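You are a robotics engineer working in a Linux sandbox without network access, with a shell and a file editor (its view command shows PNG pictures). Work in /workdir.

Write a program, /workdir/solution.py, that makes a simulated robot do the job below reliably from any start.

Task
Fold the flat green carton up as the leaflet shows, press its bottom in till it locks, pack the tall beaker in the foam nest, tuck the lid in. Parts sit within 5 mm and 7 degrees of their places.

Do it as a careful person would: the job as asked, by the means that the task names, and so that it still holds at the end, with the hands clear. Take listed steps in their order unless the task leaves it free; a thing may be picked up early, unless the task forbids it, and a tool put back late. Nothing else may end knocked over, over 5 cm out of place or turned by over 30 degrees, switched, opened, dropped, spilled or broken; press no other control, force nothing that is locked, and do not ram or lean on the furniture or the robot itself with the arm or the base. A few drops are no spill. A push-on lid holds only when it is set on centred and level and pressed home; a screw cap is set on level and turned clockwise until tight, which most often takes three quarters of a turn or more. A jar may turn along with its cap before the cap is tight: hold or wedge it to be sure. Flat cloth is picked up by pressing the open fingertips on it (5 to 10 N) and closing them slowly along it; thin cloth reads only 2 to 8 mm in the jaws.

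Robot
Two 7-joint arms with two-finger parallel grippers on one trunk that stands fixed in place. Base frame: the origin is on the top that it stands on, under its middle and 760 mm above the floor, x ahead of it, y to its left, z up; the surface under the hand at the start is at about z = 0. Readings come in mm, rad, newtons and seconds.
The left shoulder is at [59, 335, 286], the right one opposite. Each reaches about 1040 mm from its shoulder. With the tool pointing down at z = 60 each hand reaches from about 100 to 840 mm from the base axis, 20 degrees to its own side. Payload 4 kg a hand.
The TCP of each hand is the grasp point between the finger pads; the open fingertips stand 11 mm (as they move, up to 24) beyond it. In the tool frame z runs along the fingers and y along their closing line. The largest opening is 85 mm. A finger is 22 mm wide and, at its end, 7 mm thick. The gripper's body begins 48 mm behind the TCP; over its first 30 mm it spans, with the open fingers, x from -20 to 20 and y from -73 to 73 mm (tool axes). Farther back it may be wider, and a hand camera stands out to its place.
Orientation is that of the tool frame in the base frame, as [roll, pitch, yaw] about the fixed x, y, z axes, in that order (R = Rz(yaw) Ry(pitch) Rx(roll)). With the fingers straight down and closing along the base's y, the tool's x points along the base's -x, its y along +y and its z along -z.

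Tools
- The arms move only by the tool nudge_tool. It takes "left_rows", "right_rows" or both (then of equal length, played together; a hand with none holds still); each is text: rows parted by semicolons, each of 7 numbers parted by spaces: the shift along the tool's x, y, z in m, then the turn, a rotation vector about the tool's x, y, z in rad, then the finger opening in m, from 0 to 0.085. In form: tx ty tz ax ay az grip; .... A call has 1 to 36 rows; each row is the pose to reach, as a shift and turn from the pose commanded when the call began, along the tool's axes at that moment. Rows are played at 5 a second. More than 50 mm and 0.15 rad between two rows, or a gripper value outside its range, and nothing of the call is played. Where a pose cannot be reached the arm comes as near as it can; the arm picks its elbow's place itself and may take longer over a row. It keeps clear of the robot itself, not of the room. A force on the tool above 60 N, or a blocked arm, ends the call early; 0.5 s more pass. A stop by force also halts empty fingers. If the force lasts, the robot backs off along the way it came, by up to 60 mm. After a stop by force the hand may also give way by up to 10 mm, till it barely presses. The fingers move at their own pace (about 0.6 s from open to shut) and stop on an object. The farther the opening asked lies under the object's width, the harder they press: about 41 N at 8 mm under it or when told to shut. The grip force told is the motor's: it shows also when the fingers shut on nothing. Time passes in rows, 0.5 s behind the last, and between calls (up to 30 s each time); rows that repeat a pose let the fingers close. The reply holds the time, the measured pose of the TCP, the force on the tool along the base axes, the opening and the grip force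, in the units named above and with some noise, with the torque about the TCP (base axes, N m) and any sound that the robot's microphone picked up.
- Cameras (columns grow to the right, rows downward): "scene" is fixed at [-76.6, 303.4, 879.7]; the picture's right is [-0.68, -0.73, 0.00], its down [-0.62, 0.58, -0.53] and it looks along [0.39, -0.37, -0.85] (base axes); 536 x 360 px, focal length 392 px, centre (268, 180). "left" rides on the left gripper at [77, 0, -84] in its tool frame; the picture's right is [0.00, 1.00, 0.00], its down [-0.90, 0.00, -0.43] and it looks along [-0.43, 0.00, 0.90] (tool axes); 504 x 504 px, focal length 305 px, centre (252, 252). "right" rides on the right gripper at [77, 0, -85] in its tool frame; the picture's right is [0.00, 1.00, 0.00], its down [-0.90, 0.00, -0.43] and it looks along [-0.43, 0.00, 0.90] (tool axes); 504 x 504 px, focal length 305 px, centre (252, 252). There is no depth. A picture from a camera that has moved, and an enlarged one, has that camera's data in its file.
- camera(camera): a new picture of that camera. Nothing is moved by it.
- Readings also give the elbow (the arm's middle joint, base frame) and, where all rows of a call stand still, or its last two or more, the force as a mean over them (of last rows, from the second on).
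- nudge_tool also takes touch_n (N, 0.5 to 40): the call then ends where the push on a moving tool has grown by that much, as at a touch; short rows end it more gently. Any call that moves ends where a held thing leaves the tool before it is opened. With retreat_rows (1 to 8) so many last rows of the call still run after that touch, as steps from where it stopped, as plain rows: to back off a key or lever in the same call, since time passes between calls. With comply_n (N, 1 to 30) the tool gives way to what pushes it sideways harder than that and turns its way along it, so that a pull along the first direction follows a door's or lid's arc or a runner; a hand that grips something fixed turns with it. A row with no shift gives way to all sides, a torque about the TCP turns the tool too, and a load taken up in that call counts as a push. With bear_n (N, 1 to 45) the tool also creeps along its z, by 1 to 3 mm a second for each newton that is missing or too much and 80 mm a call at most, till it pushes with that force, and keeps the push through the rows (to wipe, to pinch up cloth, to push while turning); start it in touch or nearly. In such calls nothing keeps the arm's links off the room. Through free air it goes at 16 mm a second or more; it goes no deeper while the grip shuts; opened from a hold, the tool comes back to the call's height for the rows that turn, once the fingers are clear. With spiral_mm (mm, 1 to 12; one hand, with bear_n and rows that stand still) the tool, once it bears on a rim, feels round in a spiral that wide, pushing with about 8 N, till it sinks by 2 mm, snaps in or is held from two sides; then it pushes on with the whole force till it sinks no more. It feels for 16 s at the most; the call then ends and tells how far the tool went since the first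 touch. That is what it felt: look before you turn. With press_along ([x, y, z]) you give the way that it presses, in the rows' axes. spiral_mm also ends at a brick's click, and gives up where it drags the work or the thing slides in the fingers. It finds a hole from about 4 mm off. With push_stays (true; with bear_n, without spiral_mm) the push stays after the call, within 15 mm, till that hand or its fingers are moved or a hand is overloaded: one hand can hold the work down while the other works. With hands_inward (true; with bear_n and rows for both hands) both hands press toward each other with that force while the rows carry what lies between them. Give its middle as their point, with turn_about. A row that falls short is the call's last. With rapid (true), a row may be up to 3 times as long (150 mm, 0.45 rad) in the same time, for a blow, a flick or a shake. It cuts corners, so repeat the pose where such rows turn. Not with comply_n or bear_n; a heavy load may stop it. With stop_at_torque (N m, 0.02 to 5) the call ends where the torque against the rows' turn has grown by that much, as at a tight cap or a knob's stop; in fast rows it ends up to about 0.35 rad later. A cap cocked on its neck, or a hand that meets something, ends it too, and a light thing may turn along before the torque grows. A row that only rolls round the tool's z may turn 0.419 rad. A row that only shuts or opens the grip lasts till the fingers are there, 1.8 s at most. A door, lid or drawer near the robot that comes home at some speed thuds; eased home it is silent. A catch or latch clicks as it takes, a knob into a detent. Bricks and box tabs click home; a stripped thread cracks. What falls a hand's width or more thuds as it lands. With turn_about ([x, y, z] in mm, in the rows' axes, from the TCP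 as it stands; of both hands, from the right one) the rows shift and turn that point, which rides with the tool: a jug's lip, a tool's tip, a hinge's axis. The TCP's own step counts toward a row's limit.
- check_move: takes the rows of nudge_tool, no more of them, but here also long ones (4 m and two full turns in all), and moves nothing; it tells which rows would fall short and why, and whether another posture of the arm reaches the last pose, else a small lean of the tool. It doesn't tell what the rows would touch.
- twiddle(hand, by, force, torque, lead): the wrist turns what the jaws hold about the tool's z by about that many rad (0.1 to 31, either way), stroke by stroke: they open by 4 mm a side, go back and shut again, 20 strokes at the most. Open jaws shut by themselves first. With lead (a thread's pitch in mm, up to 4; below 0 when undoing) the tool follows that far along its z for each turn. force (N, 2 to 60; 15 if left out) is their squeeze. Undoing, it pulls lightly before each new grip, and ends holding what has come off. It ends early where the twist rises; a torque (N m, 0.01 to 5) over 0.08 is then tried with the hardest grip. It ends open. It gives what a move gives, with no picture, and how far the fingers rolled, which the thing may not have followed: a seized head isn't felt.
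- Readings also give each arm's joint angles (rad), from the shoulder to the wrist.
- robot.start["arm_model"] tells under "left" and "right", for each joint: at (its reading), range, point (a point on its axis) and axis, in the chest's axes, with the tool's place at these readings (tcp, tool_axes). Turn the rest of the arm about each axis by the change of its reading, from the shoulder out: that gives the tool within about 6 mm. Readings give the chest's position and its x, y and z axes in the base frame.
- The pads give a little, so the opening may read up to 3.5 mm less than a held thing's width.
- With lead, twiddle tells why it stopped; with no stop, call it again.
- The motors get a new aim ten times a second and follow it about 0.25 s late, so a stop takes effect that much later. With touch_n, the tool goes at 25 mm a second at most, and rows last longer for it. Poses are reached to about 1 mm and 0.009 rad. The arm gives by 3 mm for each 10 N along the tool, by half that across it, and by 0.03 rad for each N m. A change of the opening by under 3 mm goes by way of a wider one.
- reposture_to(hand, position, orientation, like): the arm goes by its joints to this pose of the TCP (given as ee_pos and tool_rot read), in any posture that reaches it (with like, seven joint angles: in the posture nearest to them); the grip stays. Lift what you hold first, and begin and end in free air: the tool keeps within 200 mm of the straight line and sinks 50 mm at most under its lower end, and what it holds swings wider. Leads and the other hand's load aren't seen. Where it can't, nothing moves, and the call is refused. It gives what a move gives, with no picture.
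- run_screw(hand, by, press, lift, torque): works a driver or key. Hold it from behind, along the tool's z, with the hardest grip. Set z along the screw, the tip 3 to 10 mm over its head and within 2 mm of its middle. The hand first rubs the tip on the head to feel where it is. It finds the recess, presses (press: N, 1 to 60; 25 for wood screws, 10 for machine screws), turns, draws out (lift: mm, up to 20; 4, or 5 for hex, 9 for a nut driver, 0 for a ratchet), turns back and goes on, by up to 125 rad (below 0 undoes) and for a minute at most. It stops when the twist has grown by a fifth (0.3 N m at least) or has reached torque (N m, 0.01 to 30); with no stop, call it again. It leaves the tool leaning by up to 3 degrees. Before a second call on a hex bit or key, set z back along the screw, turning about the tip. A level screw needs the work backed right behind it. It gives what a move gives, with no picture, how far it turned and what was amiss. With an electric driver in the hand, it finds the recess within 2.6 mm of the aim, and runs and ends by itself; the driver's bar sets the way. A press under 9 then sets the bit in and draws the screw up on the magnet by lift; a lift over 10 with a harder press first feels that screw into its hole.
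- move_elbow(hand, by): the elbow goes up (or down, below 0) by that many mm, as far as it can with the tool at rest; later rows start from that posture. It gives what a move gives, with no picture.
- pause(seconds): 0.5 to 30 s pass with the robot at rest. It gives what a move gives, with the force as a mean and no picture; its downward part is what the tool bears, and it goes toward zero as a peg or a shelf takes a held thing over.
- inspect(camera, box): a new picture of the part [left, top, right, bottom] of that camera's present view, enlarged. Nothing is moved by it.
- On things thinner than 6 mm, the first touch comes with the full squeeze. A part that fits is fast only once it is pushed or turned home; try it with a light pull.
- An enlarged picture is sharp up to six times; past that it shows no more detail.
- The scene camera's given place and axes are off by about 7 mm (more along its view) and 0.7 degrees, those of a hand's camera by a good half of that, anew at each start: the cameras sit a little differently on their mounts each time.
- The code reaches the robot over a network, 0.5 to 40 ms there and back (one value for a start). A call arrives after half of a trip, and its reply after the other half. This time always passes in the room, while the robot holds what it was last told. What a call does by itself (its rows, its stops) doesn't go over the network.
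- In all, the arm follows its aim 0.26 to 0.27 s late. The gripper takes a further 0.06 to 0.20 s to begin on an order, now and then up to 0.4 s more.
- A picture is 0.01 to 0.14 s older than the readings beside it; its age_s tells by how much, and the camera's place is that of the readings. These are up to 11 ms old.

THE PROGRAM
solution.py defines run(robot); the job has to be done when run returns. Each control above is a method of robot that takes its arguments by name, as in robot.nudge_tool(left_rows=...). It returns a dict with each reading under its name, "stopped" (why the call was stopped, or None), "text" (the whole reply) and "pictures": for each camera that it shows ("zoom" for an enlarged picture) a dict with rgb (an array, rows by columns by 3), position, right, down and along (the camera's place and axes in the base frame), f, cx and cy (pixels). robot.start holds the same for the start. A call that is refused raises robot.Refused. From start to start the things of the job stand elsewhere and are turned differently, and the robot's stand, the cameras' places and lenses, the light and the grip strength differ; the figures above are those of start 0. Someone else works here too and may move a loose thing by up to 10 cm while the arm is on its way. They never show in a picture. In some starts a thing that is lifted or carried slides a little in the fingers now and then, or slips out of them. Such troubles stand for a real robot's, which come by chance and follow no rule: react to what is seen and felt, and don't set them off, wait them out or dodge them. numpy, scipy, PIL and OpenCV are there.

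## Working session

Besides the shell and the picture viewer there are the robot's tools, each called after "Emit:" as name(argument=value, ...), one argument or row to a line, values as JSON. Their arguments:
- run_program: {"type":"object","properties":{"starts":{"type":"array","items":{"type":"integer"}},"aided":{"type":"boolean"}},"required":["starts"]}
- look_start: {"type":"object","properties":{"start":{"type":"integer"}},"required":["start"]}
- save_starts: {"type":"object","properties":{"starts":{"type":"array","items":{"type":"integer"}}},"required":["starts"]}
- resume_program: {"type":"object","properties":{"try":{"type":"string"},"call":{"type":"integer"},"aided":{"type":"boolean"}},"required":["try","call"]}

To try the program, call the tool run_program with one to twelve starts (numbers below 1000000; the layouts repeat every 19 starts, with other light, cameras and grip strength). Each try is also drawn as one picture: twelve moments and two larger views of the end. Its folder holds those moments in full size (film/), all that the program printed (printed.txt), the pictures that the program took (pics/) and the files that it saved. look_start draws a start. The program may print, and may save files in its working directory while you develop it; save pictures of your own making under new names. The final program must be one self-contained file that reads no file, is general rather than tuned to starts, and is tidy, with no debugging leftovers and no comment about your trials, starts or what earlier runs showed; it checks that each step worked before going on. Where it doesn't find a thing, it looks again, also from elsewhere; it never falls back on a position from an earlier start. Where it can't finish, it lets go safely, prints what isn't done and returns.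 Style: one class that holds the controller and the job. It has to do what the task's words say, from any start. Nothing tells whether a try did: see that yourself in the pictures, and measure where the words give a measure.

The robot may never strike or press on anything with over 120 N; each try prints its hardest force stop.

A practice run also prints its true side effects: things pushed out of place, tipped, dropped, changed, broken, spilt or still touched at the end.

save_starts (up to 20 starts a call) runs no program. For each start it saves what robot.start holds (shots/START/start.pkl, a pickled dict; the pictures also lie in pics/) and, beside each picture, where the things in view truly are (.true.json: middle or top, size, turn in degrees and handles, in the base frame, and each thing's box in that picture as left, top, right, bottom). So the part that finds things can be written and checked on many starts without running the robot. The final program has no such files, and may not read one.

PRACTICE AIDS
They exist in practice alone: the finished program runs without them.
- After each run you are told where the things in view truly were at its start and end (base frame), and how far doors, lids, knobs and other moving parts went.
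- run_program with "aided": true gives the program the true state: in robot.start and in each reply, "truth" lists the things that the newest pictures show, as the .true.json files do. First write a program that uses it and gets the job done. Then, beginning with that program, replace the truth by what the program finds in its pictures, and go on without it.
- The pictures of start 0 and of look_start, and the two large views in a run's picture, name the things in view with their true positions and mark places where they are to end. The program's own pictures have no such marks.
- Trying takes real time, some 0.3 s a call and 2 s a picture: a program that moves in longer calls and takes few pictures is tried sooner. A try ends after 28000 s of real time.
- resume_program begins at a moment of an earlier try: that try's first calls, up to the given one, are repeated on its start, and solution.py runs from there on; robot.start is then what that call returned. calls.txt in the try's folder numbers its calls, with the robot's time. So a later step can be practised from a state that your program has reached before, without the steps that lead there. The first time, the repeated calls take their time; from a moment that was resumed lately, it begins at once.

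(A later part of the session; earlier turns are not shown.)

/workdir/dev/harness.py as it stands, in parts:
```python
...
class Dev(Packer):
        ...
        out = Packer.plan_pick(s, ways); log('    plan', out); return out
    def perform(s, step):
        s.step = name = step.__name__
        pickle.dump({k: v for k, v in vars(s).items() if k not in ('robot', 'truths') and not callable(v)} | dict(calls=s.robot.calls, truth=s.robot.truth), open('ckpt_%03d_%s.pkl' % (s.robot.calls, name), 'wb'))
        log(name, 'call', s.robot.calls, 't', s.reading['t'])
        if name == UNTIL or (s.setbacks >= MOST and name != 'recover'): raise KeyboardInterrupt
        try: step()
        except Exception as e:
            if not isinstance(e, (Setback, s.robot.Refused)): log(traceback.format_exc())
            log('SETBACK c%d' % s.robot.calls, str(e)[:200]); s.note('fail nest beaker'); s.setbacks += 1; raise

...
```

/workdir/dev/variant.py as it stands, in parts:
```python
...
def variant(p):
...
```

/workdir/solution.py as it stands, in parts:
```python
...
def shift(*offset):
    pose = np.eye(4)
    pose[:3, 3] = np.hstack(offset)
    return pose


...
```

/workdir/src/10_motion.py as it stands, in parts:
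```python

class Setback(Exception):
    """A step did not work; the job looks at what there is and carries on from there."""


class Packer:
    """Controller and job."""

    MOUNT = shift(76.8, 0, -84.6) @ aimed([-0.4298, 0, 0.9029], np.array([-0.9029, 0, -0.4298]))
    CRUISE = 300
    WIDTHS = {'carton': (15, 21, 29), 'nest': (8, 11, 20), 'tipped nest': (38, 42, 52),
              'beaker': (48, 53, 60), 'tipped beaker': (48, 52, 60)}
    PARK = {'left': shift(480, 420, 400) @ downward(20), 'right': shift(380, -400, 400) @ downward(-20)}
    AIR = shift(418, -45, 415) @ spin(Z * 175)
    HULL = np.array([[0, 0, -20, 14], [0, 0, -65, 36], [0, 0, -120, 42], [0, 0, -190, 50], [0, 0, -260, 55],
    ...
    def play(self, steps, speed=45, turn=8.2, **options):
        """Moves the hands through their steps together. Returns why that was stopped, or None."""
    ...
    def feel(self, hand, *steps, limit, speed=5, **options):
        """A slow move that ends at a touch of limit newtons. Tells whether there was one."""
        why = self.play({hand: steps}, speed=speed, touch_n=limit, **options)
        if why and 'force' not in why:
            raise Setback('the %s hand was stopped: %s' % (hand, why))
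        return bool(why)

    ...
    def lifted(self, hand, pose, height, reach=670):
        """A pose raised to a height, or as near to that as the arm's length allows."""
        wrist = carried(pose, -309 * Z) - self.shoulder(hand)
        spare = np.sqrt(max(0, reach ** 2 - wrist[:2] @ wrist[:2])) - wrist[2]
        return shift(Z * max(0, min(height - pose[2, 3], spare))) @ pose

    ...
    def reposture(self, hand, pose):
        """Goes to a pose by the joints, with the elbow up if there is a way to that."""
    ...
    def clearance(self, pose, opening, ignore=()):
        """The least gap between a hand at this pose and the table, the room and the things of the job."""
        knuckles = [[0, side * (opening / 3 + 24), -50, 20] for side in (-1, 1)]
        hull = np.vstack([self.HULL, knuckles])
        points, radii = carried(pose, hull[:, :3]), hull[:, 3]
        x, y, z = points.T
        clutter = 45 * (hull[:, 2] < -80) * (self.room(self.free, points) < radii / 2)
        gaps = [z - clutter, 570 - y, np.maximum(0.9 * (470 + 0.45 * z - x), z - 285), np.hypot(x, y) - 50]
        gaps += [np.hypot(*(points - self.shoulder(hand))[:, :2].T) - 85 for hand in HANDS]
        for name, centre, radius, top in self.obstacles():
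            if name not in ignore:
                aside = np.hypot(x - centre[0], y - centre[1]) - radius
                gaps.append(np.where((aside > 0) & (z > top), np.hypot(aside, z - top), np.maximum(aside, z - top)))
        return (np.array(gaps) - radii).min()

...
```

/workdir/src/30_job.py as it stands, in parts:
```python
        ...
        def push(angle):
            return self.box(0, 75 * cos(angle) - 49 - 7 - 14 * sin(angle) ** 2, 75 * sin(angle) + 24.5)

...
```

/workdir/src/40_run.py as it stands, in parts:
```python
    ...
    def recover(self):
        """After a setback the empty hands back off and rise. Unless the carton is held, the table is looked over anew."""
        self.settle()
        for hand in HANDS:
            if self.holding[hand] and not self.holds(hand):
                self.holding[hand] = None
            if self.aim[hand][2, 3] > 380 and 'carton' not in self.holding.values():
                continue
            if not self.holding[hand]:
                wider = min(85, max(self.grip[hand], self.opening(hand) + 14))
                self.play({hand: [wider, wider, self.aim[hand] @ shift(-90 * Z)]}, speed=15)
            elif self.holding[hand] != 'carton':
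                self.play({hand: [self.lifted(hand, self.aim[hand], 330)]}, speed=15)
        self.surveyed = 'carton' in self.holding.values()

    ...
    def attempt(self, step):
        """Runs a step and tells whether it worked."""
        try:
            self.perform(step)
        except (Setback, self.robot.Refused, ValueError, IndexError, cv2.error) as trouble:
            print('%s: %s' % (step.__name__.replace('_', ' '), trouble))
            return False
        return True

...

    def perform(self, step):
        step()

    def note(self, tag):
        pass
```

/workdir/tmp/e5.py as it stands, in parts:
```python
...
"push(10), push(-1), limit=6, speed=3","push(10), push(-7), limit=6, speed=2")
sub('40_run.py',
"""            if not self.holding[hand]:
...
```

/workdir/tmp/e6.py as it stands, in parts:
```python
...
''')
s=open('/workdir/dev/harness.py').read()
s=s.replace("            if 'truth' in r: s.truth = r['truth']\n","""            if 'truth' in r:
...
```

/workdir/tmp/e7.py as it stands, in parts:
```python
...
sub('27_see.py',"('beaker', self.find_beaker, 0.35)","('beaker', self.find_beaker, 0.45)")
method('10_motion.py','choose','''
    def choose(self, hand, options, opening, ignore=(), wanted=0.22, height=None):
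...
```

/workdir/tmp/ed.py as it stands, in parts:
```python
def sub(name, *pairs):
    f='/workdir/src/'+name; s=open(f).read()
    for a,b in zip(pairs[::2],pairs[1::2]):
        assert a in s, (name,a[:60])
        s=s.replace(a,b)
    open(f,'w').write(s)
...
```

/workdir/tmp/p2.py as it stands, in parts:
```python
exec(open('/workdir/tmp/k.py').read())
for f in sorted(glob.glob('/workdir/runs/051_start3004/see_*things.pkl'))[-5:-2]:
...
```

```bash
cd /workdir; sed -n 1,290p src/30_job.py
```

```text
    # ------------------------------------------------------------------ the flat carton

    def survey(self):
        """Looks over the table with both hands from four sides each, from other places each time."""
        loaded = any(self.holding.values())
        offset = np.array([(0, 0, 0), (-50, 70, 0), (40, -70, 0)])[(self.tries['survey'] - 1) % 3] + 40 * Z * loaded
        targets, views, loads = {'left': offset + (360, 270, 0), 'right': offset + (350, -80, 0)}, [], []
        outward = {'left': 1, 'right': -1}
        wound = {hand: -outward[hand] * np.sign(self.joints(hand)[6]) for hand in HANDS}
        for yaw, ahead, aside, distance in ((115, 0, 0, 385), (70, 18, 0, 340), (25, 0, 0, 400), (-20, 0, 15, 350)):
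            poses = {hand: shift(targets[hand]) @ spin([-aside * outward[hand], ahead, 0]) @ shift(Z * distance)
                     @ downward(heading(targets[hand] - self.shoulder(hand)) + yaw * wound[hand]) for hand in HANDS}
            if not views:
                for hand in HANDS:
                    self.travel(hand, poses[hand], None if self.holding[hand] else 85, height=360)
            self.play({hand: [pose] for hand, pose in poses.items()})
            for hand in HANDS:
                self.raise_elbow(hand)
            self.reading = self.robot.pause(seconds=0.5)
            views += [self.look(hand) for hand in HANDS]
            loads += [self.load(hand) for hand in HANDS]
        for hand, own in zip(HANDS, (views[::2], views[1::2])):
            if hand not in self.table_colour:
                self.balance(own)
            if self.misfit[hand] > 0.25 and not loaded:
                self.calibrate([self.develop(view) for view in own])
        if max(self.misfit.values()) > 0.35 and self.tries['survey'] < 3:
            raise Setback('the pictures do not fit together')
        missing = self.find_things([self.develop(view, load) for view, load in zip(views, loads)])
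        self.free = self.free_table(views)
        if self.standing():
            self.travel('right', self.PARK['right'])
            if not loaded:
                self.inspect_box(*self.guesses)
        for kind in missing:
            if not self.standing():
                raise Setback('the %s is not seen on the table' % kind)
            self.see_packed(kind, trusted=kind == self.released)
        self.surveyed = True

    @staticmethod
    def leg_grip(pose, side, tilt):
        """The hand on the edges of the notched flap's inner leg, its fingertips just over the table."""
        spot = carried(pose, (-40.2, -119.5 + 0.2 * max(0, tilt), 0))
        return (shift(spot[:2], 1.4 + 11 * sin(abs(tilt))) @ spin(Z * heading(pose[:3, 0])) @ spin(X * tilt)
                @ aimed(-Z, side * X) @ shift(-24 * Z))

    def plan_pick(self, ways):
        """The grip on the flat carton and which of these ways it should be slid before."""
        pose, options = self.carton.pose, []
        rim = carried(pose, [np.r_[a + (b - a) * part, 0] for a, b in zip(self.FOOTPRINT, np.roll(self.FOOTPRINT, 1, 0))
                             for part in (0, 1 / 3, 2 / 3)])
        for way in ways:
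            length = np.linalg.norm(way)
            swept = self.room(self.free, rim + np.linspace(0, 1, 9)[:, None, None] * way)
            crowding = np.maximum(0, np.minimum(swept[0], 12) - swept).max(0).sum()
            for side, tilt in itertools.product((1, -1), (0, -8, 8, -15, 15, -22, 22)):
                cost = 30 * (length > 0) + 0.3 * length + 5 * crowding + 0.1 * tilt ** 2 + 15 * (side < 0)
                options.append((cost, shift(way) @ self.leg_grip(pose, side, tilt), (way, side, tilt)))
        return self.choose('left', options, 48)[1]

    def slide_carton(self, way):
        """Slides the flat carton with two fingertips pressed on it."""
        pose, options = self.carton.pose, []
        for spot, yaw, lean in itertools.product(((-45, 0), (-100, 0), (-100, 70), (0, 0)), range(0, 360, 45),
                                                 (0, 12, 24)):
            middle = carried(pose, (*spot, 0)) * [1, 1, 0]
            tool = shift(middle) @ downward(yaw) @ spin(Y * lean) @ shift(-tip_reach(60) * Z)
            if self.in_reach('left', shift(way) @ tool):
                options.append((lean + 0.3 * np.hypot(spot[0] + 45, spot[1]), tool, None))
        tool, _ = self.choose('left', options, 60, height=200)
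        self.travel('left', shift(Z * 25) @ tool, 60, height=200)
        if not self.feel('left', shift(-2 * Z) @ tool, limit=4, speed=3):
            raise Setback('the fingertips did not meet the carton')
        self.move('left', shift(way) @ self.aim['left'], speed=10, bear_n=5,
                  press_along=(-tool[2, :3]).tolist())
        self.settle()
        self.move('left', shift(Z * 120) @ self.aim['left'])
        self.carton.pose = shift(way) @ pose

    def inspect_flat(self):
        """Looks at the flat carton from above and measures where it lies."""
        middle = carried(self.carton.pose, (-45, 0, 0))
        options = [(abs(lean) + 0.1 * angle_between(downward(yaw)[:3, 0], self.aim['left'][:3, 0]),
                    self.viewpoint(middle, spin(Y * lean)[:3, :3] @ -Z, downward(yaw)[:3, 1], 380), None)
                   for yaw in range(0, 360, 45) for lean in (0, 15, 30)]
        self.travel('left', self.choose('left', options, 85, height=200)[0], 85, height=200)
        self.see_carton([self.look('left')], 'lying')

    def grasp(self, hand, kind):
        self.move(hand, *[self.WIDTHS[kind][0]] * 3)
        self.holding[hand] = kind
        if not self.holds(hand):
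            raise Setback('the fingers did not get the %s' % kind)

    def holds(self, hand):
        """Whether the hand still has what it took. The carton's wall is too thin to be felt, so it is looked for."""
        if hand == 'right' and self.holding[hand] == 'carton':
            return (self.look(hand).evidence['carton'] > 0).mean() > 0.035
        _, least, most = self.WIDTHS[self.holding[hand]]
        return least < self.opening(hand) < most

    def pick_carton(self):
        self.travel('right', self.AIR @ shift(-30, 200, 110) @ spin(X * 45) @ aimed(-Y, Z), 70)
        ways = [np.array([x, y, 0.]) for x in range(-90, 240, 15) for y in range(-90, 91, 30)]
        for attempt in range(4):
            way, side, tilt = self.plan_pick(ways if attempt < 3 else [np.zeros(3)])
            if not way.any():
                break
            self.slide_carton(way)
            self.inspect_flat()
        self.travel('left', shift(Z * 70) @ self.leg_grip(self.carton.pose, side, tilt), 48, height=200)
        self.settle()
        self.see_carton([self.look('left')], 'lying')
        grip = self.leg_grip(self.carton.pose, side, tilt)
        self.arrive('left', shift(Z * 14) @ grip, speed=20)
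        if self.feel('left', shift(Z * 0.5) @ grip, limit=5):
            raise Setback('the fingers met something over the table')
        self.grasp('left', 'carton')
        held = inverse(self.carton.pose) @ self.aim['left']
        self.move('left', shift(Z * 60) @ self.aim['left'], speed=15)
        self.move('left', self.lifted('left', grip, 415), speed=35)
        goal = self.AIR @ shift(-60 * Y) @ spin(9 * X) @ shift(60 * Y) @ held
        self.raise_elbow('left')
        self.travel('left', placed((390, 110, 420), self.AIR @ held), lead=0.4)
        self.move('left', goal, turn=5)
        self.carton.pose = self.AIR.copy()
        self.carton.angles.update(tube=10, notched=9)

    # ------------------------------------------------------------------ the tube and its bottom

    def entry(self, across, depth, level, pitch, opening):
        """The right hand with the tip of its lower pad so deep in the tube's open end."""
        return (self.carton.pose @ shift(across, 60 - depth, level) @ spin(X * pitch)
                @ aimed(-Y, Z) @ shift(0, opening / 2, -tip_reach(opening)), opening)

    def open_tube(self):
        """The right hand pries the tube open with a finger, slides it into the corner, which squares it, and grips."""
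        self.travel('right', *self.entry(-30, -85, 90, 16, 70), height=480)
        self.settle()
        views = [self.look('right')]
        self.move('right', self.entry(-30, -70, 25, 16, 70), speed=25)
        self.settle()
        self.see_carton(views + [self.look('right')], 'lifted')
        self.move('right', self.entry(-30, -35, 20, 35, 36), speed=20)
        self.arrive('right', self.entry(-30, -10, 3, 35, 36)[0], speed=10)
        self.move('right', self.entry(-30, 0, -5, 35, 36), self.entry(-30, 26, -21, 35, 36), speed=5)
        self.move('right', *(self.entry(-30, 32 * cos(pitch), -2.5 - 32 * sin(pitch), pitch, 8 + 40 * sin(pitch))
                             for pitch in (28, 21, 14, 7, 0)), speed=5, turn=3.6)
        self.move('right', self.entry(-30, 60, -2.5, 0, 6), self.entry(30, 60, -2.5, 0, 6), speed=7)
        self.move('right', self.entry(38, 60, -2, 0, 5), speed=3)
        self.feel('right', self.entry(45.5, 60, -2, 0, 5), limit=3, speed=1.5)
        self.move('right', 0, 0, 0)
        self.see_carton([self.look(hand) for hand in HANDS], 'held', dict(tube=89, dust1=-15), dict(tube=20))
        if self.carton.angles['tube'] < 75:
            self.carton.angles.update(tube=10, dust1=0)
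            raise Setback('the tube did not open')
        self.holding.update(left=None, right='carton')
        self.move('left', 44, 44)
        self.move('left', shift(0, 55, 35) @ self.aim['left'], speed=20)
        self.carton.angles.update(notched=3)

    def poke(self, across, out, level):
        """The left hand's shut fingers pointing at the bottom, their tip so far out of it."""
        return self.carton.pose @ shift(across, -60 - out - 23.5, level) @ aimed(Y, X)

    def check_bottom(self, *guesses):
        """Measures the held carton from its bottom end and turns it back if it has moved in the grip."""
        views = [self.look('right')]
        for pose in (self.poke(0, 115, -70), self.poke(0, 85, 35) @ spin(Y * -38)):
            self.move('left', (pose, 0), speed=30)
            self.settle()
            views.append(self.look('left'))
        self.see_carton(views, 'held', *guesses)
        self.see_lock(views[-1])
        self.move('left', self.poke(0, 115, 10), speed=30)
        if np.linalg.norm(turn_of(inverse(self.AIR) @ self.carton.pose)) > 5:
            self.move('right', self.AIR @ inverse(self.carton.pose) @ self.aim['right'], speed=10, turn=3)
            self.carton.pose = self.AIR.copy()

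    def fold_notched(self):
        """Pushes the notched flap into the tube in line with the right hand's grip, then creases it from its middle."""
        arc = [self.poke(36 * np.clip((135 - angle) / 30, 0, 1), radius * cos(angle), 11 - radius * sin(angle))
               for angle in range(0, 136, 15) for radius in [38 if angle < 110 else 32]]
        self.move('left', self.poke(36, 115, 22), self.poke(36, 46, 22), speed=30)
        self.move('left', *arc[:6])
        self.move('left', *arc[6:8], speed=4)
        self.move('left', *arc[8:], arc[-1], arc[-1], speed=10)
        self.note('notched')
        self.move('left', self.poke(0, 0, -40), self.poke(0, 80, -40), speed=20)

    def fold_hook(self, side):
        arc = [self.poke(side * (59 - 32 * sin(angle) - 14 * np.clip(angle / 60 - 1, 0, 1)), 32 * cos(angle), -76)
               for angle in range(0, 166, 15)]
        self.move('left', self.poke(side * 72, 78, -76), self.poke(side * 72, 32, -76), speed=25)
        self.move('left', *arc, arc[-1], arc[-1], speed=8)
        self.reading = self.robot.pause(seconds=5)
        self.note('hook')
        self.move('left', arc[-3], arc[-5], self.poke(side * 18, 78, -76), speed=20)

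    def press_tongue(self, depth):
        """Folds the tongue over the hooked flaps and presses the bottom in until the tab slips under the notch.

        A rub to the side squares the tube, whose walls may pinch the notched flap.
        Tells whether the tongue got past the hooked flaps."""
        arc = [self.poke(12, 48 * cos(angle), 48 * sin(angle) - 108) for angle in range(0, 91, 10)]
        self.move('left', self.poke(12, 85, -118), self.poke(12, 48, -118), speed=25)
        if self.feel('left', *arc[:5], limit=8, speed=4):
            self.note('jam')
            self.move('left', self.poke(12, 85, -118), speed=15)
            return False
        self.note('t40')
        self.move('left', *arc[5:], speed=8)
        self.feel('left', self.poke(12, -depth, -60), limit=12, speed=3)
        self.note('tongue')
        self.move('left', *(shift(self.carton.pose[:3, 0] * aside) @ self.aim['left'] for aside in (4, 0)), speed=0.8)
        self.note('rubbed')
        self.move('left', self.poke(12, 40, -60), speed=15)
        return True

    def square_tube(self):
        """Turns the carton back in the right hand's grip, so that the finger inside holds the tube square again."""
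        turned = turn_of(inverse(self.carton.pose) @ self.aim['right'] @ inverse(aimed(-Y, Z)))[2]
        self.move('left', self.poke(-76, 70, -20), self.poke(-76, -12, -20), speed=20)
        self.feel('left', self.poke(np.clip(turned, 1, 5) - 60, -12, -20), limit=7, speed=2)
        self.note('squared %.1f' % turned)
        self.move('left', self.poke(-76, -12, -20), self.poke(-76, 70, -20), speed=20)

    def fold_bottom(self):
        """Folds the four flaps in the leaflet's order, each until it is seen to stay."""
        self.travel('left', self.poke(0, 130, 0), 0)
        self.check_bottom()
        presses, passed = [24, 24, 22, 20, 18], True
        for _ in range(10):
            folds = self.carton.angles
            if folds['tongue'] > 80:
                return
            slack = [side for side, name in ((1, 'hook1'), (-1, 'hook2')) if folds[name] < (74 if passed else 180)]
            if folds['notched'] < 65:
                self.fold_notched()
                self.check_bottom(*(dict(notched=angle) for angle in (40, 96, 165)))
            elif slack and folds['tongue'] < 25:
                for side in slack:
                    self.fold_hook(side)
                passed = True
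                self.check_bottom(*(dict(notched=notched, hook1=one, hook2=other)
                                    for notched, one, other in ((95, 90, 90), (120, 90, 150), (95, 40, 90), (95, 90, 40))))
            elif presses:
                if passed and folds['tongue'] > 25:
                    self.square_tube()
                    self.check_bottom()
                passed = self.press_tongue(presses.pop())
                self.check_bottom(dict(notched=100, hook1=84, hook2=84, tongue=60 if passed else 10),
                                  dict(notched=91, hook1=91, hook2=91, tongue=91))
        if self.carton.angles['tongue'] <= 80:
            raise Setback('the bottom did not lock')

    def box_spots(self, spots):
        """Looks at the table once more and gives each spot a cost as a place for the box."""
        self.travel('left', self.viewpoint(np.array([385, 185, 0]), (0, -0.35, -1), downward(90)[:3, 1], 440), 85)
        self.settle()
        free = np.minimum(self.free, self.free_table([self.look('left')], glare=0.85))
        footprint = np.array([(x, y, 0) for x in np.linspace(-56, 56, 15) for y in np.linspace(-51, 51, 15)])
        room = self.room(free, spots[:, None] + footprint).min(1)
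        self.note('room %s' % [np.int32(r) for r in (room.max(), self.room(self.free, spots[:, None] + footprint).min(1).max())])
        costs = 0.05 * abs(spots - [385, 210, 0]).sum(1) - np.minimum(room, 40) - 4 * np.minimum(room, 10)
        for thing in (self.nest, self.beaker):
            costs += 0.5 * np.maximum(0, 180 - np.linalg.norm((spots - thing[:3, 3])[:, :2], axis=1))
        return costs

    def stand_box(self):
        """Sets the box down on bare table, its front to the left."""
        held = inverse(self.carton.pose) @ self.aim['right']
        spots = np.array([(x, y, 0) for x in range(340, 401, 15) for y in range(65, 290, 5)], float)
        boxes = [shift(spot + [0, 49, 60.5]) @ aimed(Y, Z) for spot in spots]
        options = [(cost, shift(Z * 15) @ box @ held, box) for cost, box in zip(self.box_spots(spots), boxes)]
        above, box = self.choose('right', options, 0, wanted=0.1)
        self.travel('left', shift(Y * (box[1, 3] - 250)) @ self.PARK['left'], 85, height=400)
        self.travel('right', placed((350, min(20, box[1, 3] - 170), 390), above), lead=0.35)
        self.move('right', *(self.lifted('right', shift(-back * Y) @ above, 200 + back, 708) for back in (120, 80, 40, 0)),
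                  speed=30)
        self.arrive('right', above, speed=20)
        self.feel('right', shift(-20 * Z) @ above, limit=2, speed=3)
        self.note('down')
        self.holding['right'] = None
        self.carton.pose = box
        self.move('right', 16, 16)
        free = shift(14 * X) @ self.aim['right']
        lean = spin(unit(np.cross(Z, self.shoulder('right') - free[:3, 3])) * 14)
```

```bash
cd /workdir; sed -n 291,580p src/30_job.py
```

```text
        self.move('right', free, 50, placed(free[:3, 3] + 30 * Z, lean @ free), placed(free[:3, 3] + 95 * Z, lean @ free),
                  placed(free[:3, 3] + 170 * Z, lean @ lean @ free), speed=15, turn=5)
        self.travel('right', self.PARK['right'], 85, height=380)
        self.carton.angles.update(tube=90, notched=90, hook1=90, hook2=90, tongue=90, dust1=-8)
        self.inspect_box()

    # ------------------------------------------------------------------ packing

    def box(self, across, front, up, turn=None):
        """A pose over the standing box, from the middle of its rim. The fingers point down and close front to back."""
        return self.carton.pose @ shift(across, 60.5 + up, front - 49) @ (aimed(-Y, -Z) if turn is None else turn)

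    def inspect_box(self, *guesses):
        """Looks into the standing box from its front."""
        pose = self.carton.pose
        self.travel('left', self.viewpoint(self.box(0, 0, 0)[:3, 3], pose[:3, :3] @ [0, -1, -0.5],
                                           downward(heading(pose[:3, 2]))[:3, 1], 300), 85)
        self.settle()
        view = self.look('left')
        self.see_carton([view], 'standing', *guesses)
        return view

    def overlook(self, turn):
        """Looks straight down into the box past what the left hand holds, with the tool turned this way."""
        self.travel('left', placed((*self.box(0, 0, 0)[:2, 3], 430), turn) @ shift(-self.MOUNT[:3, 3]), height=340)
        self.settle()
        return self.look('left')

    def flare_flaps(self):
        """Bends both dust flaps outward at once by opening the hand between them."""
        turn = aimed(-Y, -X)
        self.travel('left', self.box(0, 10, 120, turn), 40)
        self.move('left', self.box(0, 10, -8, turn), speed=25)
        self.move('left', 55, 65, 75, 85, 85)
        self.reading = self.robot.pause(seconds=3)
        self.note('flare')
        self.move('left', 40, 40, self.box(0, 10, 130, turn), speed=25)
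        self.inspect_box(dict(dust1=-16, dust2=-16))

    def nest_grip(self, side, roll, lean):
        return self.nest @ shift(0, side * 37.2, 8) @ spin(Y * lean) @ aimed(-Z, -Y * side * roll) @ shift(-23 * Z)

    def pick_nest(self):
        """Takes the nest by its wall, one finger in the hole."""
        options = [(abs(way[2]) * 2, self.nest_grip(*way), way)
                   for way in itertools.product((1, -1), (1,), (0, -10, 10, -20, 20, -30, 30))]
        grip, way = self.choose('left', options, 42, ignore=('nest',), height=self.CRUISE)
        self.travel('left', shift(Z * 110) @ grip, 42)
        self.settle()
        self.see_nest([self.look('left')])
        grip = self.nest_grip(*way)
        self.arrive('left', shift(Z * 30) @ grip, speed=25)
        if self.feel('left', grip, limit=5):
            raise Setback('a finger landed on the nest')
        self.grasp('left', 'nest')
        self.held = inverse(self.aim['left']) @ self.nest @ spin(Z * (90 - 90 * way[0]))
        self.held[1, 3] = np.copysign(37.2, self.held[1, 3])
        self.move('left', shift(Z * 40) @ self.aim['left'], speed=15)

    def pick_tipped_nest(self):
        """Takes a nest that has fallen on a side across its thickness."""
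        def grip(roll, lean):
            return shift(self.nest[:3, 3]) @ aimed(-Z, self.nest[:3, 2] * roll) @ spin(Y * lean) @ shift(-45 * Z)

        options = [(abs(way[1]), grip(*way), way) for way in itertools.product((1, -1), (0, -15, 15, -30, 30))]
        pose, way = self.choose('left', options, 72, ignore=('nest',), height=self.CRUISE)
        self.travel('left', pose @ shift(-130 * Z), 72)
        self.settle()
        self.see_nest([self.look('left')])
        self.move('left', grip(*way) @ shift(-45 * Z), speed=20)
        if self.feel('left', grip(*way), limit=4):
            raise Setback('a finger landed on the nest')
        self.grasp('left', 'tipped nest')
        self.held = inverse(self.aim['left']) @ self.nest

    def lay_nest(self):
        """Sets the tipped nest on an edge, leaning so far that it falls on its back when it is let go."""
        edge = unit(np.cross(Z, self.held[:3, 2])) @ self.held[:3, :3]
        self.nest = self.put_down('left', shift(54 * Z) @ spin(-40 * edge))
        self.surveyed = False

    def insert_nest(self):
        """Lowers the nest into the box, its front edge first, as far as the fingers go and lets it slide down."""
        def over(front, up, tilt):
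            return self.box(0, front, up, spin(X * tilt) @ aimed(Y, Z)) @ inverse(self.held)

        view = self.overlook(over(0, 0, 0))
        self.nest = self.aim['left'] @ self.held
        self.see_nest([view], held=True)
        self.held = inverse(self.aim['left']) @ self.nest
        self.see_carton([self.develop(view, self.load('left'))], 'standing')
        self.move('left', over(25, 160, 6), over(12, 75, 6), speed=20)
        self.arrive('left', over(12, 47, 6), speed=10)
        self.move('left', over(12, 35, 6), over(-0.5, 34, 6), speed=5)
        self.note('nest')
        self.feel('left', over(-0.5, 24.5, 6), over(3.5, 23.5, 6), over(3, 14, 6), over(0.5, 4, 2), over(0, -8, 0), limit=4, speed=3)
        self.note('nest in')
        self.nest = self.aim['left'] @ self.held
        if self.nest[2, 3] > 122:
            raise Setback('the nest caught on the rim')
        self.holding['left'], self.released = None, 'nest'
        self.move('left', 40, 40, 40)
        self.move('left', shift(Z * 120) @ self.aim['left'], speed=25)
        self.see_packed('nest')

    def beaker_grip(self, yaw):
        return shift(self.beaker[:2, 3], self.beaker[2, 3] + 43) @ downward(yaw)

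    def takes_upright(self, spot):
        """Whether the left hand can take a beaker that stands on this spot from above."""
        return all(self.in_reach('left', shift(spot[:2], height) @ downward(0)) for height in (70, 270))

    def tipped_grip(self, slant, roll):
        """Across the tipped beaker, the tool so many degrees from its axis."""
        axis = self.beaker[:3, 2]
        across = unit(np.cross(axis, Z + 1e-3 * X))
        return (shift(carried(self.beaker, 10 * Z)) @ spin(across * slant) @ aimed(-axis, across * roll)
                @ shift(-10 * Z))

    def pick_tipped_beaker(self):
        """Takes a beaker that is tipped, or too far off for the left hand, from its side.

        The nearer hand tries first, then they take turns."""
        hand = HANDS[(int(self.beaker[1, 3] < -20) + self.tries['pick_tipped_beaker'] - 1) % 2]
        self.travel(HANDS[hand == 'left'], self.PARK[HANDS[hand == 'left']], 85)
        options = [(abs(slant - 45) + 3 * max(0, slant - 60) + 15 * (roll < 0), self.tipped_grip(slant, roll), (slant, roll))
                   for slant in (30, 40, 50, 60, 70, 80, 90) for roll in (1, -1)]
        grip, way = self.choose(hand, options, 85, ignore=('beaker',), height=self.CRUISE)
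        self.travel(hand, grip @ shift(-110 * Z), 85)
        self.settle()
        self.see_beaker([self.look(hand)], 'aslant')
        grip = self.tipped_grip(*way)
        self.arrive(hand, grip @ shift(-55 * Z), speed=20)
        if self.feel(hand, grip, limit=5):
            raise Setback('a finger met something beside the beaker')
        self.grasp(hand, 'tipped beaker')
        self.note('tipped beaker')
        self.held = inverse(self.aim[hand]) @ self.beaker
        self.move(hand, shift(Z * 20) @ self.aim[hand] @ shift(-20 * Z), speed=10)

    def put_down(self, hand, stance):
        """Lets go of a thing on a free spot that the left hand reaches. The stance is its pose over that spot."""
        spots, room = self.free_spots()
        costs = -2 * np.minimum(room, 70) + 0.05 * np.linalg.norm(spots - [300, 0, 0], axis=1)
        places = [(costs[k], shift(spots[k]) @ spin(Z * yaw) @ stance @ inverse(self.held), None)
                  for k in [k for k in np.argsort(costs) if self.takes_upright(spots[k])][:40] for yaw in range(0, 360, 30)]
        options = [option for option in places if self.in_reach(hand, shift(Z * 30) @ option[1] @ shift(-80 * Z))]
        place, _ = self.choose(hand, options, 85, ignore=self.holding[hand].split(), height=260)
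        self.travel(hand, shift(Z * 25) @ place, height=260)
        self.settle()
        self.feel(hand, shift(-16 * Z) @ place, limit=3, speed=3)
        pose, self.holding[hand] = self.aim[hand] @ self.held, None
        self.move(hand, 85, 85, 85)
        self.move(hand, self.aim[hand] @ shift(-75 * Z), speed=20)
        return pose

    def stand_beaker(self):
        hand = HANDS[bool(self.holding['right'])]
        self.beaker = self.put_down(hand, shift(54 * Z))
        self.settle()
        self.see_beaker([self.look(hand)], 'aslant')
        if hand == 'right':
            self.travel(hand, self.PARK[hand])

    def pick_beaker(self):
        options = [(0.05 * angle_between(downward(yaw)[:3, 0], Y), self.beaker_grip(yaw), yaw) for yaw in range(0, 360, 30)]
        grip, yaw = self.choose('left', options, 80, ignore=('beaker',), height=self.CRUISE)
        self.travel('left', shift(Z * 110) @ grip, 80)
        self.settle()
        self.beaker = shift(self.beaker[:3, 3])
        self.see_beaker([self.look('left')], 'upright')
        grip = self.beaker_grip(yaw)
        self.arrive('left', shift(Z * 25) @ grip, speed=25)
        if self.feel('left', grip, limit=4):
            raise Setback('a finger landed on the beaker')
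        self.grasp('left', 'beaker')
        self.held = inverse(self.aim['left']) @ self.beaker
        self.held[1, 3] = 0
        self.move('left', shift(Z * 30) @ self.aim['left'], speed=15)

    def insert_beaker(self):
        """Lowers the beaker into the nest until it stands on the floor of the hole."""
        turn = downward(heading(self.carton.pose[:3, 2]) - 45)
        view = self.overlook(turn)
        self.beaker = self.aim['left'] @ self.held
        self.see_beaker([view], 'held')
        self.held = inverse(self.aim['left']) @ self.beaker
        self.see_carton([self.develop(view, self.load('left'))], 'standing')
        foot = carried(self.held, -46 * Z)

        def over(height, front=0):
            return placed((*self.box(0, front, 0)[:2, 3], height), turn) @ shift(-foot)

        self.move('left', over(255, 25), over(170, 14), over(75, 14), speed=20)
        self.arrive('left', over(62), speed=10)
        touched = self.feel('left', over(2), limit=5)
        self.note('beaker %s' % touched)
        if not touched or carried(self.aim['left'], foot)[2] > 28:
            raise Setback('the beaker did not come to stand in the nest')
        self.holding['left'], self.released = None, 'beaker'
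        self.move('left', 66, 66, 66)
        self.move('left', shift(Z * 140) @ self.aim['left'], speed=20)
        self.see_packed('beaker')

    # ------------------------------------------------------------------ the lid

    def at_crease(self, lid, tool, out, opening, aside=0):
        """Fingertips so far from the tuck's crease; lid and tool rise by these angles from the box's front."""
        def towards(angle):
            return Z * cos(angle) + Y * sin(angle)

        spot = towards(lid) * 98 + towards(tool) * (out + tip_reach(opening)) + towards(tool + 90) * aside
        return self.box(0, -49, 0, shift(spot) @ aimed(-towards(tool), towards(tool + 90))), opening

    def bend_tuck(self):
        """Pinches the tuck and swings the lid back under it, which bends it far enough to be squeezed."""
        lid = 90 - self.carton.angles['lid']
        tool = lid - self.carton.angles['tuck']
        self.travel('left', *self.at_crease(lid, tool, 45, 36), height=260)
        self.move('left', self.at_crease(lid, tool, 11, 36), speed=10)
        self.move('left', 0, 0, 0)
        self.note('pinch')
        self.move('left', *(self.at_crease(lid + (150 - lid) * part, tool + (0 - tool) * part, 11, 0)
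                            for part in np.linspace(0, 1, 12)), speed=15)
        self.reading = self.robot.pause(seconds=6)
        self.note('bent')
        self.move('left', self.at_crease(140, 15, 11, 0), self.at_crease(128, 32, 11, 0), speed=10)
        self.move('left', self.at_crease(128, 32, 11, 30), self.at_crease(128, 32, 70, 30), speed=15)
        self.inspect_box(dict(lid=-35, tuck=84), dict(lid=-30, tuck=0), {})

    def squeeze_tuck(self):
        """Brings the lid upright and rolls the bent tuck flat against it, so that it stays folded beyond square."""
        def claw(lid, down, opening, middle=8.5):
            return self.at_crease(lid, lid, -down, opening, -middle)

        lid = 90 - self.carton.angles['lid']
        self.travel('left', *claw(lid, -35, 42))
        self.move('left', claw(lid, 10, 42), speed=12)
        self.move('left', 30, *(claw(angle, 10, 30) for angle in np.linspace(lid, 89.5, 5)), speed=10)
        self.note('upright')
        for step in ((10, 23), (10, 16), (21, 16), (24, 11, 5), (26, 5, 2), (26, 0, 1), (26, 0, 1)):
            self.play({'left': [claw(89.5, *step)] * 3}, speed=3)
            self.note('%s/%.1f' % (step, self.opening('left')))
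        doubled = 1.8 < self.opening('left') < 6
        self.move('left', claw(90, 26, 20, 6), claw(94, 24, 50, 14), claw(100, 18, 50, 14), claw(100, -40, 50, 14), speed=12)
        self.carton.pose = self.carton.pose @ shift(4 * Z)
        self.inspect_box(dict(lid=-6, tuck=99 if doubled else 84), dict(lid=-30), dict(lid=-6, tuck=99 if doubled else 0))
        self.creased = doubled

    def fold_dust_flaps(self):
        for side, name in ((1, 'dust1'), (-1, 'dust2')):
            if self.carton.angles[name] < 35:
                self.fold_dust_flap(side)
        self.inspect_box(*(dict(dust1=one, dust2=other) for one, other in ((53, 53), (53, 0), (0, 53))))

    def fold_dust_flap(self, side):
        turn = aimed(-Y, -X)
        arc = [self.box(side * (60 - 30 * sin(angle) - 14 * np.clip(angle / 40 - 1.5, 0, 1)), 15,
                        30 * cos(angle) + 23.5, turn) for angle in (0, 20, 40, 60, 80, 95, 108, 108)]
        self.move('left', (self.box(side * 82, 15, 100, turn), 0), self.box(side * 82, 15, 54, turn), speed=25)
        self.move('left', *arc, speed=12)
        self.move('left', self.box(side * 15, 15, 100, turn), speed=25)

    def close_lid(self):
        """Pushes the lid over until the tuck has gone in behind the front wall."""
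        lid = 90 - self.carton.angles['lid']

        def push(angle):
            return self.box(0, 75 * cos(angle) - 49 - 7 - 14 * sin(angle) ** 2, 75 * sin(angle) + 24.5)

        behind = push(lid + 12)
        self.travel('left', shift(Z * 70) @ behind, 0, height=290)
        self.move('left', *(push(angle) for angle in np.arange(lid + 12, 15, -10)), speed=15)
        self.note('lid')
        stopped = self.feel('left', push(10), push(-7), limit=6, speed=2)
        self.reading = self.robot.pause(seconds=4)
        self.note('shut %s' % stopped)
        self.move('left', shift(Z * 80) @ self.aim['left'], speed=20)
        self.inspect_box(dict(lid=89, tuck=96, dust1=89, dust2=89), dict(lid=72, tuck=80, dust1=75, dust2=75),
                         dict(lid=46, tuck=70, dust1=58, dust2=58))
        self.creased = False
```

```bash
cd /workdir; ls runs | tail -8; ls runs/054_start3032 runs/054_start3032/film; cut -c1-220 runs/054_start3032/log.txt | head -40; cat tmp/ed.py; cat tmp/l.sh; cat tmp/mv.py
```

```text
051_start3013
051_start3015
052_start3023
052_start3030
052_start3032
052_start3034
053_start3004
054_start3032
runs/054_start3032:
calls.txt
ckpt_176_survey.pkl
ckpt_201_pick_tipped_beaker.pkl
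ckpt_202_recover.pkl
ckpt_204_survey.pkl
ckpt_227_pick_tipped_beaker.pkl
ckpt_239_stand_beaker.pkl
ckpt_250_recover.pkl
ckpt_253_survey.pkl
ckpt_256_recover.pkl
ckpt_259_survey.pkl
ckpt_262_recover.pkl
ckpt_265_survey.pkl
film
film.png
log.txt
pics
printed.txt
see_197_things.pkl
see_201_carton.pkl
see_223_things.pkl
see_227_carton.pkl
see_233_beaker.pkl
see_248_beaker.pkl
solution.py

runs/054_start3032/film:
00_0s.png
01_41s.png
02_57s.png
03_84s.png
04_107s.png
05_133s.png
06_167s.png
07_198s.png
08_249s.png
09_313s.png
10_366s.png
11_443s.png
survey call 176 t 309.4
    see c197 thin 0.85 0.46 0.34/39 0.10/3 0.69 0.77/184 0.77/184 err [0.1 0.1 0.1] [-0. -0.  0.] nest [-8.  -3.  -0.9] 3 0 2 beaker [-0.8  0.3 -0.4] 90 89
    see c201 cart standing 0.93/210 moved [-0. -0. -0.] err [-0.1  0.   0. ] [ 0. -0.  0.]
pick_tipped_beaker call 201 t 346.4
SETBACK c202 the left arm finds no way to reach there
    fail nest beaker c202 t347 dust1=-16 dust2=-16 tube=89 ([390.0, 163.0, 60.0], 177.0, 90) F [ 0.2 -0.1 -0.1] [ 0.2  0.7 -0.4] op 85.3 84.8 ('nest', [391.0, 214.0, 28.0], 2) ('beaker', [276.0, 178.0, 29.0], 89)
recover call 202 t 347.4
survey call 204 t 350.5
    see c223 thin 0.91 0.34 0.35/37 0.19/11 0.40 0.53/84 0.55/92 err [-0.3 -0.1 -0.2] [ 0. -0.  0.] nest [-8.  -3.  -0.9] 3 0 2 beaker [-0.1  0.3 -0.2] 90 89
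    see c227 cart standing 0.93/211 moved [-0.  0.  0.] err [-0.6 -0.1 -0.1] [ 0. -0.  0.]
pick_tipped_beaker call 227 t 381.1
    see c233 beak aslant 0.84/33 moved [ 0. -1. -0.] beaker [-0.  -0.3 -0.5] 90 89
    tipped beaker c238 t402 dust1=-16 dust2=-16 hook1=90 hook2=90 notched=90 tongue=90 tube=89 ([390.0, 163.0, 60.0], 177.0, 90) F [-0.1  0.1 -0.1] [-0.1  0.2  0. ] op 85.3 54.9 ('beaker', [276.0, 177.0, 28.0], 89)
stand_beaker call 239 t 403.7
    see c248 beak aslant 0.73/26 moved [-3. -2.  1.] beaker [ 0.9 -0.4 -0.8] 1 0
      call 249 nudge_tool ["right hand out of reach, approached as far as the arm can: row 5 (row 5: the arm would meet the robot's body; short by 40.0 mm and 0.0 rad)"]
      SHORT [('right', [1.76, 0.98, -0.3, 1.16, 1.02, 2.05, -2.48], array([130. , 139.2, 260.6]))]
SETBACK c250 the right hand was stopped: a row fell short
    fail nest beaker c250 t426 dust1=-16 tube=89 ([390.0, 163.0, 60.0], 177.0, 90) F [ 0.1 -0.1  0. ] [ 0.   0.1 -0.1] op 85.3 84.9 ('nest', [391.0, 214.0, 28.0], 2) ('beaker', [206.0, 110.0, 46.0], 0)
recover call 250 t 426.2
      call 252 nudge_tool ["right hand out of reach, approached as far as the arm can: row 3 (row 3: the arm would meet the robot's body; short by 16.0 mm and 0.0 rad)"]
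      SHORT [('right', [1.76, 0.98, -0.3, 1.16, 1.02, 2.05, -2.48], array([130. , 139.2, 260.7]))]
survey call 253 t 429.3
      call 255 nudge_tool ["right hand out of reach, approached as far as the arm can: row 1 (row 1: the arm would meet the robot's body; short by 32.0 mm and 0.0 rad)"]
      SHORT [('right', [1.76, 0.98, -0.3, 1.16, 1.02, 2.05, -2.48], array([130. , 139.2, 260.6]))]
SETBACK c256 the right hand was stopped: a row fell short
    fail nest beaker c256 t434 dust1=-16 dust2=-16 tube=89 ([390.0, 163.0, 60.0], 177.0, 90) F [-0.   0.  -0.4] [-0.   0.  -0.1] op 85.3 84.9 ('nest', [391.0, 214.0, 28.0], 2) ('beaker', [206.0, 110.0, 46.0], 0)
recover call 256 t 434.1
      call 258 nudge_tool ["right hand out of reach, approached as far as the arm can: row 3 (row 3: the arm would meet the robot's body; short by 15.0 mm and 0.0 rad)"]
      SHORT [('right', [1.76, 0.98, -0.3, 1.16, 1.02, 2.05, -2.48], array([130. , 139.2, 260.6]))]
survey call 259 t 437.3
      call 261 nudge_tool ["right hand out of reach, approached as far as the arm can: row 1 (row 1: the arm would meet the robot's body; short by 33.0 mm and 0.0 rad)"]
      SHORT [('right', [1.76, 0.98, -0.3, 1.16, 1.02, 2.05, -2.48], array([130. , 139.2, 260.7]))]
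SETBACK c262 the right hand was stopped: a row fell short
    fail nest beaker c262 t440 dust1=-16 dust2=-16 hook1=90 tongue=90 tube=89 ([390.0, 163.0, 60.0], 177.0, 90) F [0.1 0.1 0. ] [ 0.1 -0.1  0.1] op 85.3 84.9 ('nest', [391.0, 214.0, 28.0], 2) ('beaker', [206.0, 110.0, 46
recover call 262 t 440.0
      call 264 nudge_tool ["right hand out of reach, approached as far as the arm can: row 3 (row 3: the arm would meet the robot's body; short by 15.0 mm and 0.0 rad)"]
      SHORT [('right', [1.76, 0.98, -0.3, 1.16, 1.02, 2.05, -2.48], array([130. , 139.2, 260.6]))]
survey call 265 t 443.2
    end nest beaker c265 t443 dust1=-16 dust2=-16 hook1=90 tongue=90 tube=89 ([390.0, 163.0, 60.0], 177.0, 90) F [-0.1  0.4 -0.3] [ 0.1  0.1 -0.1] op 85.3 84.9 ('nest', [391.0, 214.0, 28.0], 2) ('beaker', [206.0, 110.0, 
def sub(name, *pairs):
    f='/workdir/src/'+name; s=open(f).read()
    for a,b in zip(pairs[::2],pairs[1::2]):
        assert a in s, (name,a[:60])
        s=s.replace(a,b)
    open(f,'w').write(s)
def method(name, title, text):
    import re
    f='/workdir/src/'+name; s=open(f).read()
    m=re.search(r'(    @staticmethod\n)?    def %s\(.*?(?=\n    def |\n    @|\n    # ---|\Z)'%title, s, re.S); assert m, title
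    open(f,'w').write(s[:m.start()]+text.strip('\n')+'\n'+s[m.end():])
#!/bin/bash
# usage: l.sh <run dir pattern> <from regex> [width] [lines]
sed -n "/$2/,\$p" $(ls -d /workdir/runs/$1 | tail -1)/log.txt | sed -E 's/(hook|notched|tongue|tube|dust)[0-9]?=[-0-9]+ //g; s/ F \[.*op / op /; s/  +/ /g' | cut -c1-${3:-170} | head -${4:-40}
import re,sys,glob
# large moves, large errors and low supports in the logs
for f in sorted(glob.glob('runs/%s_start*/log.txt'%sys.argv[1]),key=lambda f:int(f.split('start')[1].split('/')[0])):
    step=''
    for l in open(f):
        if re.match(r'[a-z_]+ call',l): step=l.split()[0]
        if not l.startswith('    see'): continue
        why=''
        for key,lim in (('moved',8),('err',2.6),('nest',2.6),('beaker',2.6)):
            m=re.search(key+r' \[([^\]]*)\]',l)
            if m and max(abs(float(x)) for x in m.group(1).split())>lim: why+=key[0]
        s=re.findall(r'(0\.\d\d)/(\d+)',l)
        if s and float(max(s,key=lambda x:int(x[1]))[0])<0.55: why+='s'
        if why: print(f.split('start')[1].split('/')[0],step,why,re.sub(r' +',' ',l.strip()).replace('[ ','[').replace('. ',' ').replace('.]',']')[4:int(sys.argv[2]) if sys.argv[2:] else 130])
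```

View /workdir/runs/054_start3032/film/11_443s.png

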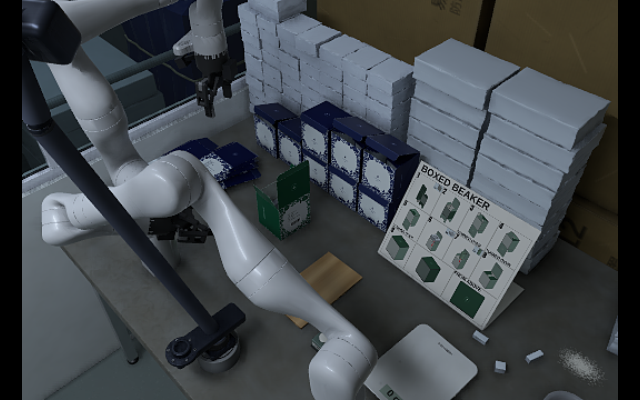

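```bash
cd /workdir; cp -r src tmp/src_v6; cat > tmp/e20.py <<'EOF'
import re,glob,sys
sys.path.insert(0,'/workdir/tmp')
from ed import *
for f in glob.glob('/workdir/src/*.py'):
    s=open(f).read()
    s=re.sub(r'^ *self\.note\(.*\)\n','',s,flags=re.M)
    s=s.replace('''class Setback(Exception):
    """A step did not work; the job looks at what there is and carries on from there."""


''','')
    s=s.replace('Setback','RuntimeError')
    open(f,'w').write(s)
sub('10_motion.py','''    """Controller and job."""''','''    """Controller and job. A step that has not worked raises RuntimeError; the job then looks anew and carries on."""''',
 "np.hypot(x, y) - 50]", "np.hypot(x, y) - 50, x - 10]",
 '''"""The least gap between a hand at this pose and the table, the room and the things of the job."""''','''"""The least gap between a hand at this pose and the table, the room, the robot and the things of the job."""''')
sub('40_run.py','''            self.perform(step)
''','''            step()
''','''
    def perform(self, step):
        step()

    def note(self, tag):
        pass
''','',
'''                self.play({hand: [wider, wider, self.aim[hand] @ shift(-90 * Z)]}, speed=15)
            elif self.holding[hand] != 'carton':
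                self.play({hand: [self.lifted(hand, self.aim[hand], 330)]}, speed=15)
''','''                stuck = self.play({hand: [wider, wider, self.aim[hand] @ shift(-90 * Z)]}, speed=15)
                if stuck and self.aim[hand][2, 3] > 200:
                    self.reposture(hand, self.PARK[hand])
            elif self.holding[hand] != 'carton':
                self.play({hand: [self.lifted(hand, self.aim[hand], 330)]}, speed=15)
''')
sub('30_job.py',"stopped = self.feel('left', push(10)","self.feel('left', push(10)")
h=open('/workdir/dev/harness.py').read()
h=h.replace("isinstance(e, (Setback, s.robot.Refused))","type(e) is RuntimeError and not isinstance(e, s.robot.Refused) and True").replace("if not type(e) is RuntimeError and not isinstance(e, s.robot.Refused) and True","if type(e) is not RuntimeError and not isinstance(e, s.robot.Refused)")
h=h.replace('''    def perform(s, step):
''','''    def attempt(s, step):
        def wrapped(): s.perform(step)
        wrapped.__name__ = step.__name__
        done = Packer.attempt(s, wrapped); s.note('after'); return done
    def perform(s, step):
''')
open('/workdir/dev/harness.py','w').write(h)
v=open('/workdir/dev/variant.py').read().replace('Setback','RuntimeError'); open('/workdir/dev/variant.py','w').write(v)
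EOF
python3 tmp/e20.py; grep -n "note\|Setback" src/*; grep -n "RuntimeError" dev/harness.py; ./mk.sh dev 3 insert_beaker 054_start3032/ckpt_250_recover.pkl; tail -2 solution.py; sed -n 1,3p runs/054_start3032/calls.txt | cut -c1-200; grep -n "^2[345][089] " runs/054_start3032/calls.txt | cut -c1-120
```

```text
116:            if type(e) is not RuntimeError and not isinstance(e, s.robot.Refused): log(traceback.format_exc())
}
MOST=3; UNTIL='insert_beaker'; RESUME='054_start3032/ckpt_250_recover.pkl'
1 3.2 s nudge_tool
2 4.9 s nudge_tool
3 5.6 s nudge_tool
230:230 391.4 s nudge_tool
238:238 402.4 s nudge_tool
239:239 403.7 s nudge_tool
240:240 411.6 s nudge_tool
248:248 423.5 s camera
249:249 425.2 s nudge_tool
250:250 426.2 s pause
258:258 436.2 s nudge_tool
259:259 437.3 s pause
```

Emit:
resume_program(
  try="054_start3032",
  call=250,
  aided=true,
)

```text
start 3032: the program ran to its end; ended at 440 s after 10 calls; force stops 0; side effects: beaker is still touched; picture: runs/055_start3032/film.png
truly, at the start (base frame, mm): green beaker carton middle [293.0, 244.0, 0.0], turned 117.0 degrees; foam nest middle [184.0, -6.0, 32.0], turned 133.0 degrees; tall beaker middle [336.0, 36.0, 54.0], turned 90.0 degrees; tuck flap middle [568.0, 501.0, 141.0], turned to 87.0 degrees (shut 90.0, open 0.0); tuck flap middle [572.0, 29.0, 270.0], turned to 78.0 degrees (shut 90.0, open 0.0); front wall middle [568.0, 29.0, 178.0], turned to 90.0 degrees (shut 0.0, open 90.0); lid middle [618.0, 499.0, 135.0], turned to 72.0 degrees (shut 90.0, open -15.0); tuck flap middle [570.0, 385.0, 133.0], turned to 86.0 degrees (shut 90.0, open 0.0); first dust flap middle [611.0, 465.0, 121.0], turned to 82.0 degrees (shut 90.0, open 0.0); second dust flap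 middle [614.0, 534.0, 121.0], turned to 82.0 degrees (shut 90.0, open 0.0); second dust flap middle [616.0, 418.0, 121.0], turned to 84.5 degrees (shut 90.0, open 0.0); first dust flap middle [615.0, -6.0, 242.0], turned to 80.0 degrees (shut 90.0, open 0.0); white foam pad middle [723.0, 491.0, 296.0], turned -90.0 degrees; front wall middle [566.0, 146.0, 178.0], turned to 89.9 degrees (shut 0.0, open 90.0); lid middle [622.0, 28.0, 259.0], turned to 67.0 degrees (shut 90.0, open -15.0); lid middle [620.0, 383.0, 131.0], turned to 76.5 degrees (shut 90.0, open -15.0)
truly, at the end (base frame, mm): green beaker carton middle [390.0, 163.0, 60.0], turned 177.0 degrees; tall beaker middle [209.0, 111.0, 76.0], turned 142.0 degrees; green beaker carton first dust flap middle [332.0, 218.0, 138.0], turned to -15.5 degrees (shut 90.0, open 0.0); green beaker carton side wall middle [337.0, 215.0, 59.0], turned to 89.0 degrees (shut 90.0, open 4.0); green beaker carton lid middle [390.0, 163.0, 169.0], turned to -0.2 degrees (shut 90.0, open 0.0); beaker board middle [289.0, -23.0, 4.0], turned -90.0 degrees; green beaker carton first hooked bottom flap middle [356.0, 199.0, 2.0], turned to 89.8 degrees (shut 90.0, open 0.0); green beaker carton tuck flap middle [390.0, 163.0, 228.0], turned to -0.0 degrees (shut 90.0, open 0.0); green beaker carton front wall middle [393.0, 262.0, 58.0], turned to 89.0 degrees (shut 90.0, open 4.0); green beaker carton second dust flap middle [452.0, 213.0, 138.0], turned to -15.7 degrees (shut 90.0, open 0.0); green beaker carton other side wall middle [446.0, 210.0, 59.0], turned to 89.0 degrees (shut 90.0, open 4.0); count key middle [189.0, -158.0, 37.0], slid to -0.0 (shut 0.0, open 5.0); tally counter middle [205.0, -175.0, 23.0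], turned -90.0 degrees; zero key middle [189.0, -197.0, 37.0], slid to -0.0 (shut 0.0, open 5.0); tuck flap middle [562.0, 152.0, 111.0], turned to 58.0 degrees (shut 90.0, open 0.0); tuck flap middle [562.0, 35.0, 111.0], turned to 58.0 degrees (shut 90.0, open 0.0)
truly, parts that move: tuck flap turns from 90 (shut) to 0 (open) degrees: 87 at the start, 87 to 87 on the way, 87 at the end; tuck flap turns from 90 (shut) to 0 (open) degrees: 78 at the start, 78 to 78 on the way, 78 at the end; front wall turns from 0 (shut) to 90 (open) degrees: 90 at the start, 90 to 90 on the way, 90 at the end; lid turns from 90 (shut) to -15 (open) degrees: 72 at the start, 72 to 72 on the way, 72 at the end; tuck flap turns from 90 (shut) to 0 (open) degrees: 86 at the start, 86 to 86 on the way, 86 at the end; first dust flap turns from 90 (shut) to 0 (open) degrees: 82 at the start, 82 to 82 on the way, 82 at the end; second dust flap turns from 90 (shut) to 0 (open) degrees: 82 at the start, 82 to 82 on the way, 82 at the end; second dust flap turns from 90 (shut) to 0 (open) degrees: 84.5 at the start, 84.5 to 84.5 on the way, 84.5 at the end
```

```bash
cd /workdir; cut -c1-200 runs/055_start3032/log.txt; cat runs/055_start3032/printed.txt | head
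```

```text
pick_beaker call 250 t 426.2
    see c254 beak upright 0.78/30 moved [-1.  1.  2.] beaker [0.3 0.5 1.6] 0 0
    after c260 t440 dust1=-16 hook1=90 tube=89 ([390.0, 163.0, 60.0], 177.0, 90) F [ 0.2 -0.4 -1.8] [-0.3 -0.1  0.6] op 56.9 85.0
insert_beaker call 260 t 440.0
    end nest beaker c260 t440 dust1=-16 hook1=90 tube=89 ([390.0, 163.0, 60.0], 177.0, 90) F [ 0.2 -0.4 -1.8] [-0.3 -0.1  0.6] op 56.9 85.0 ('beaker', [209.0, 111.0, 76.0], 0)
UNFINISHED 440.0
```

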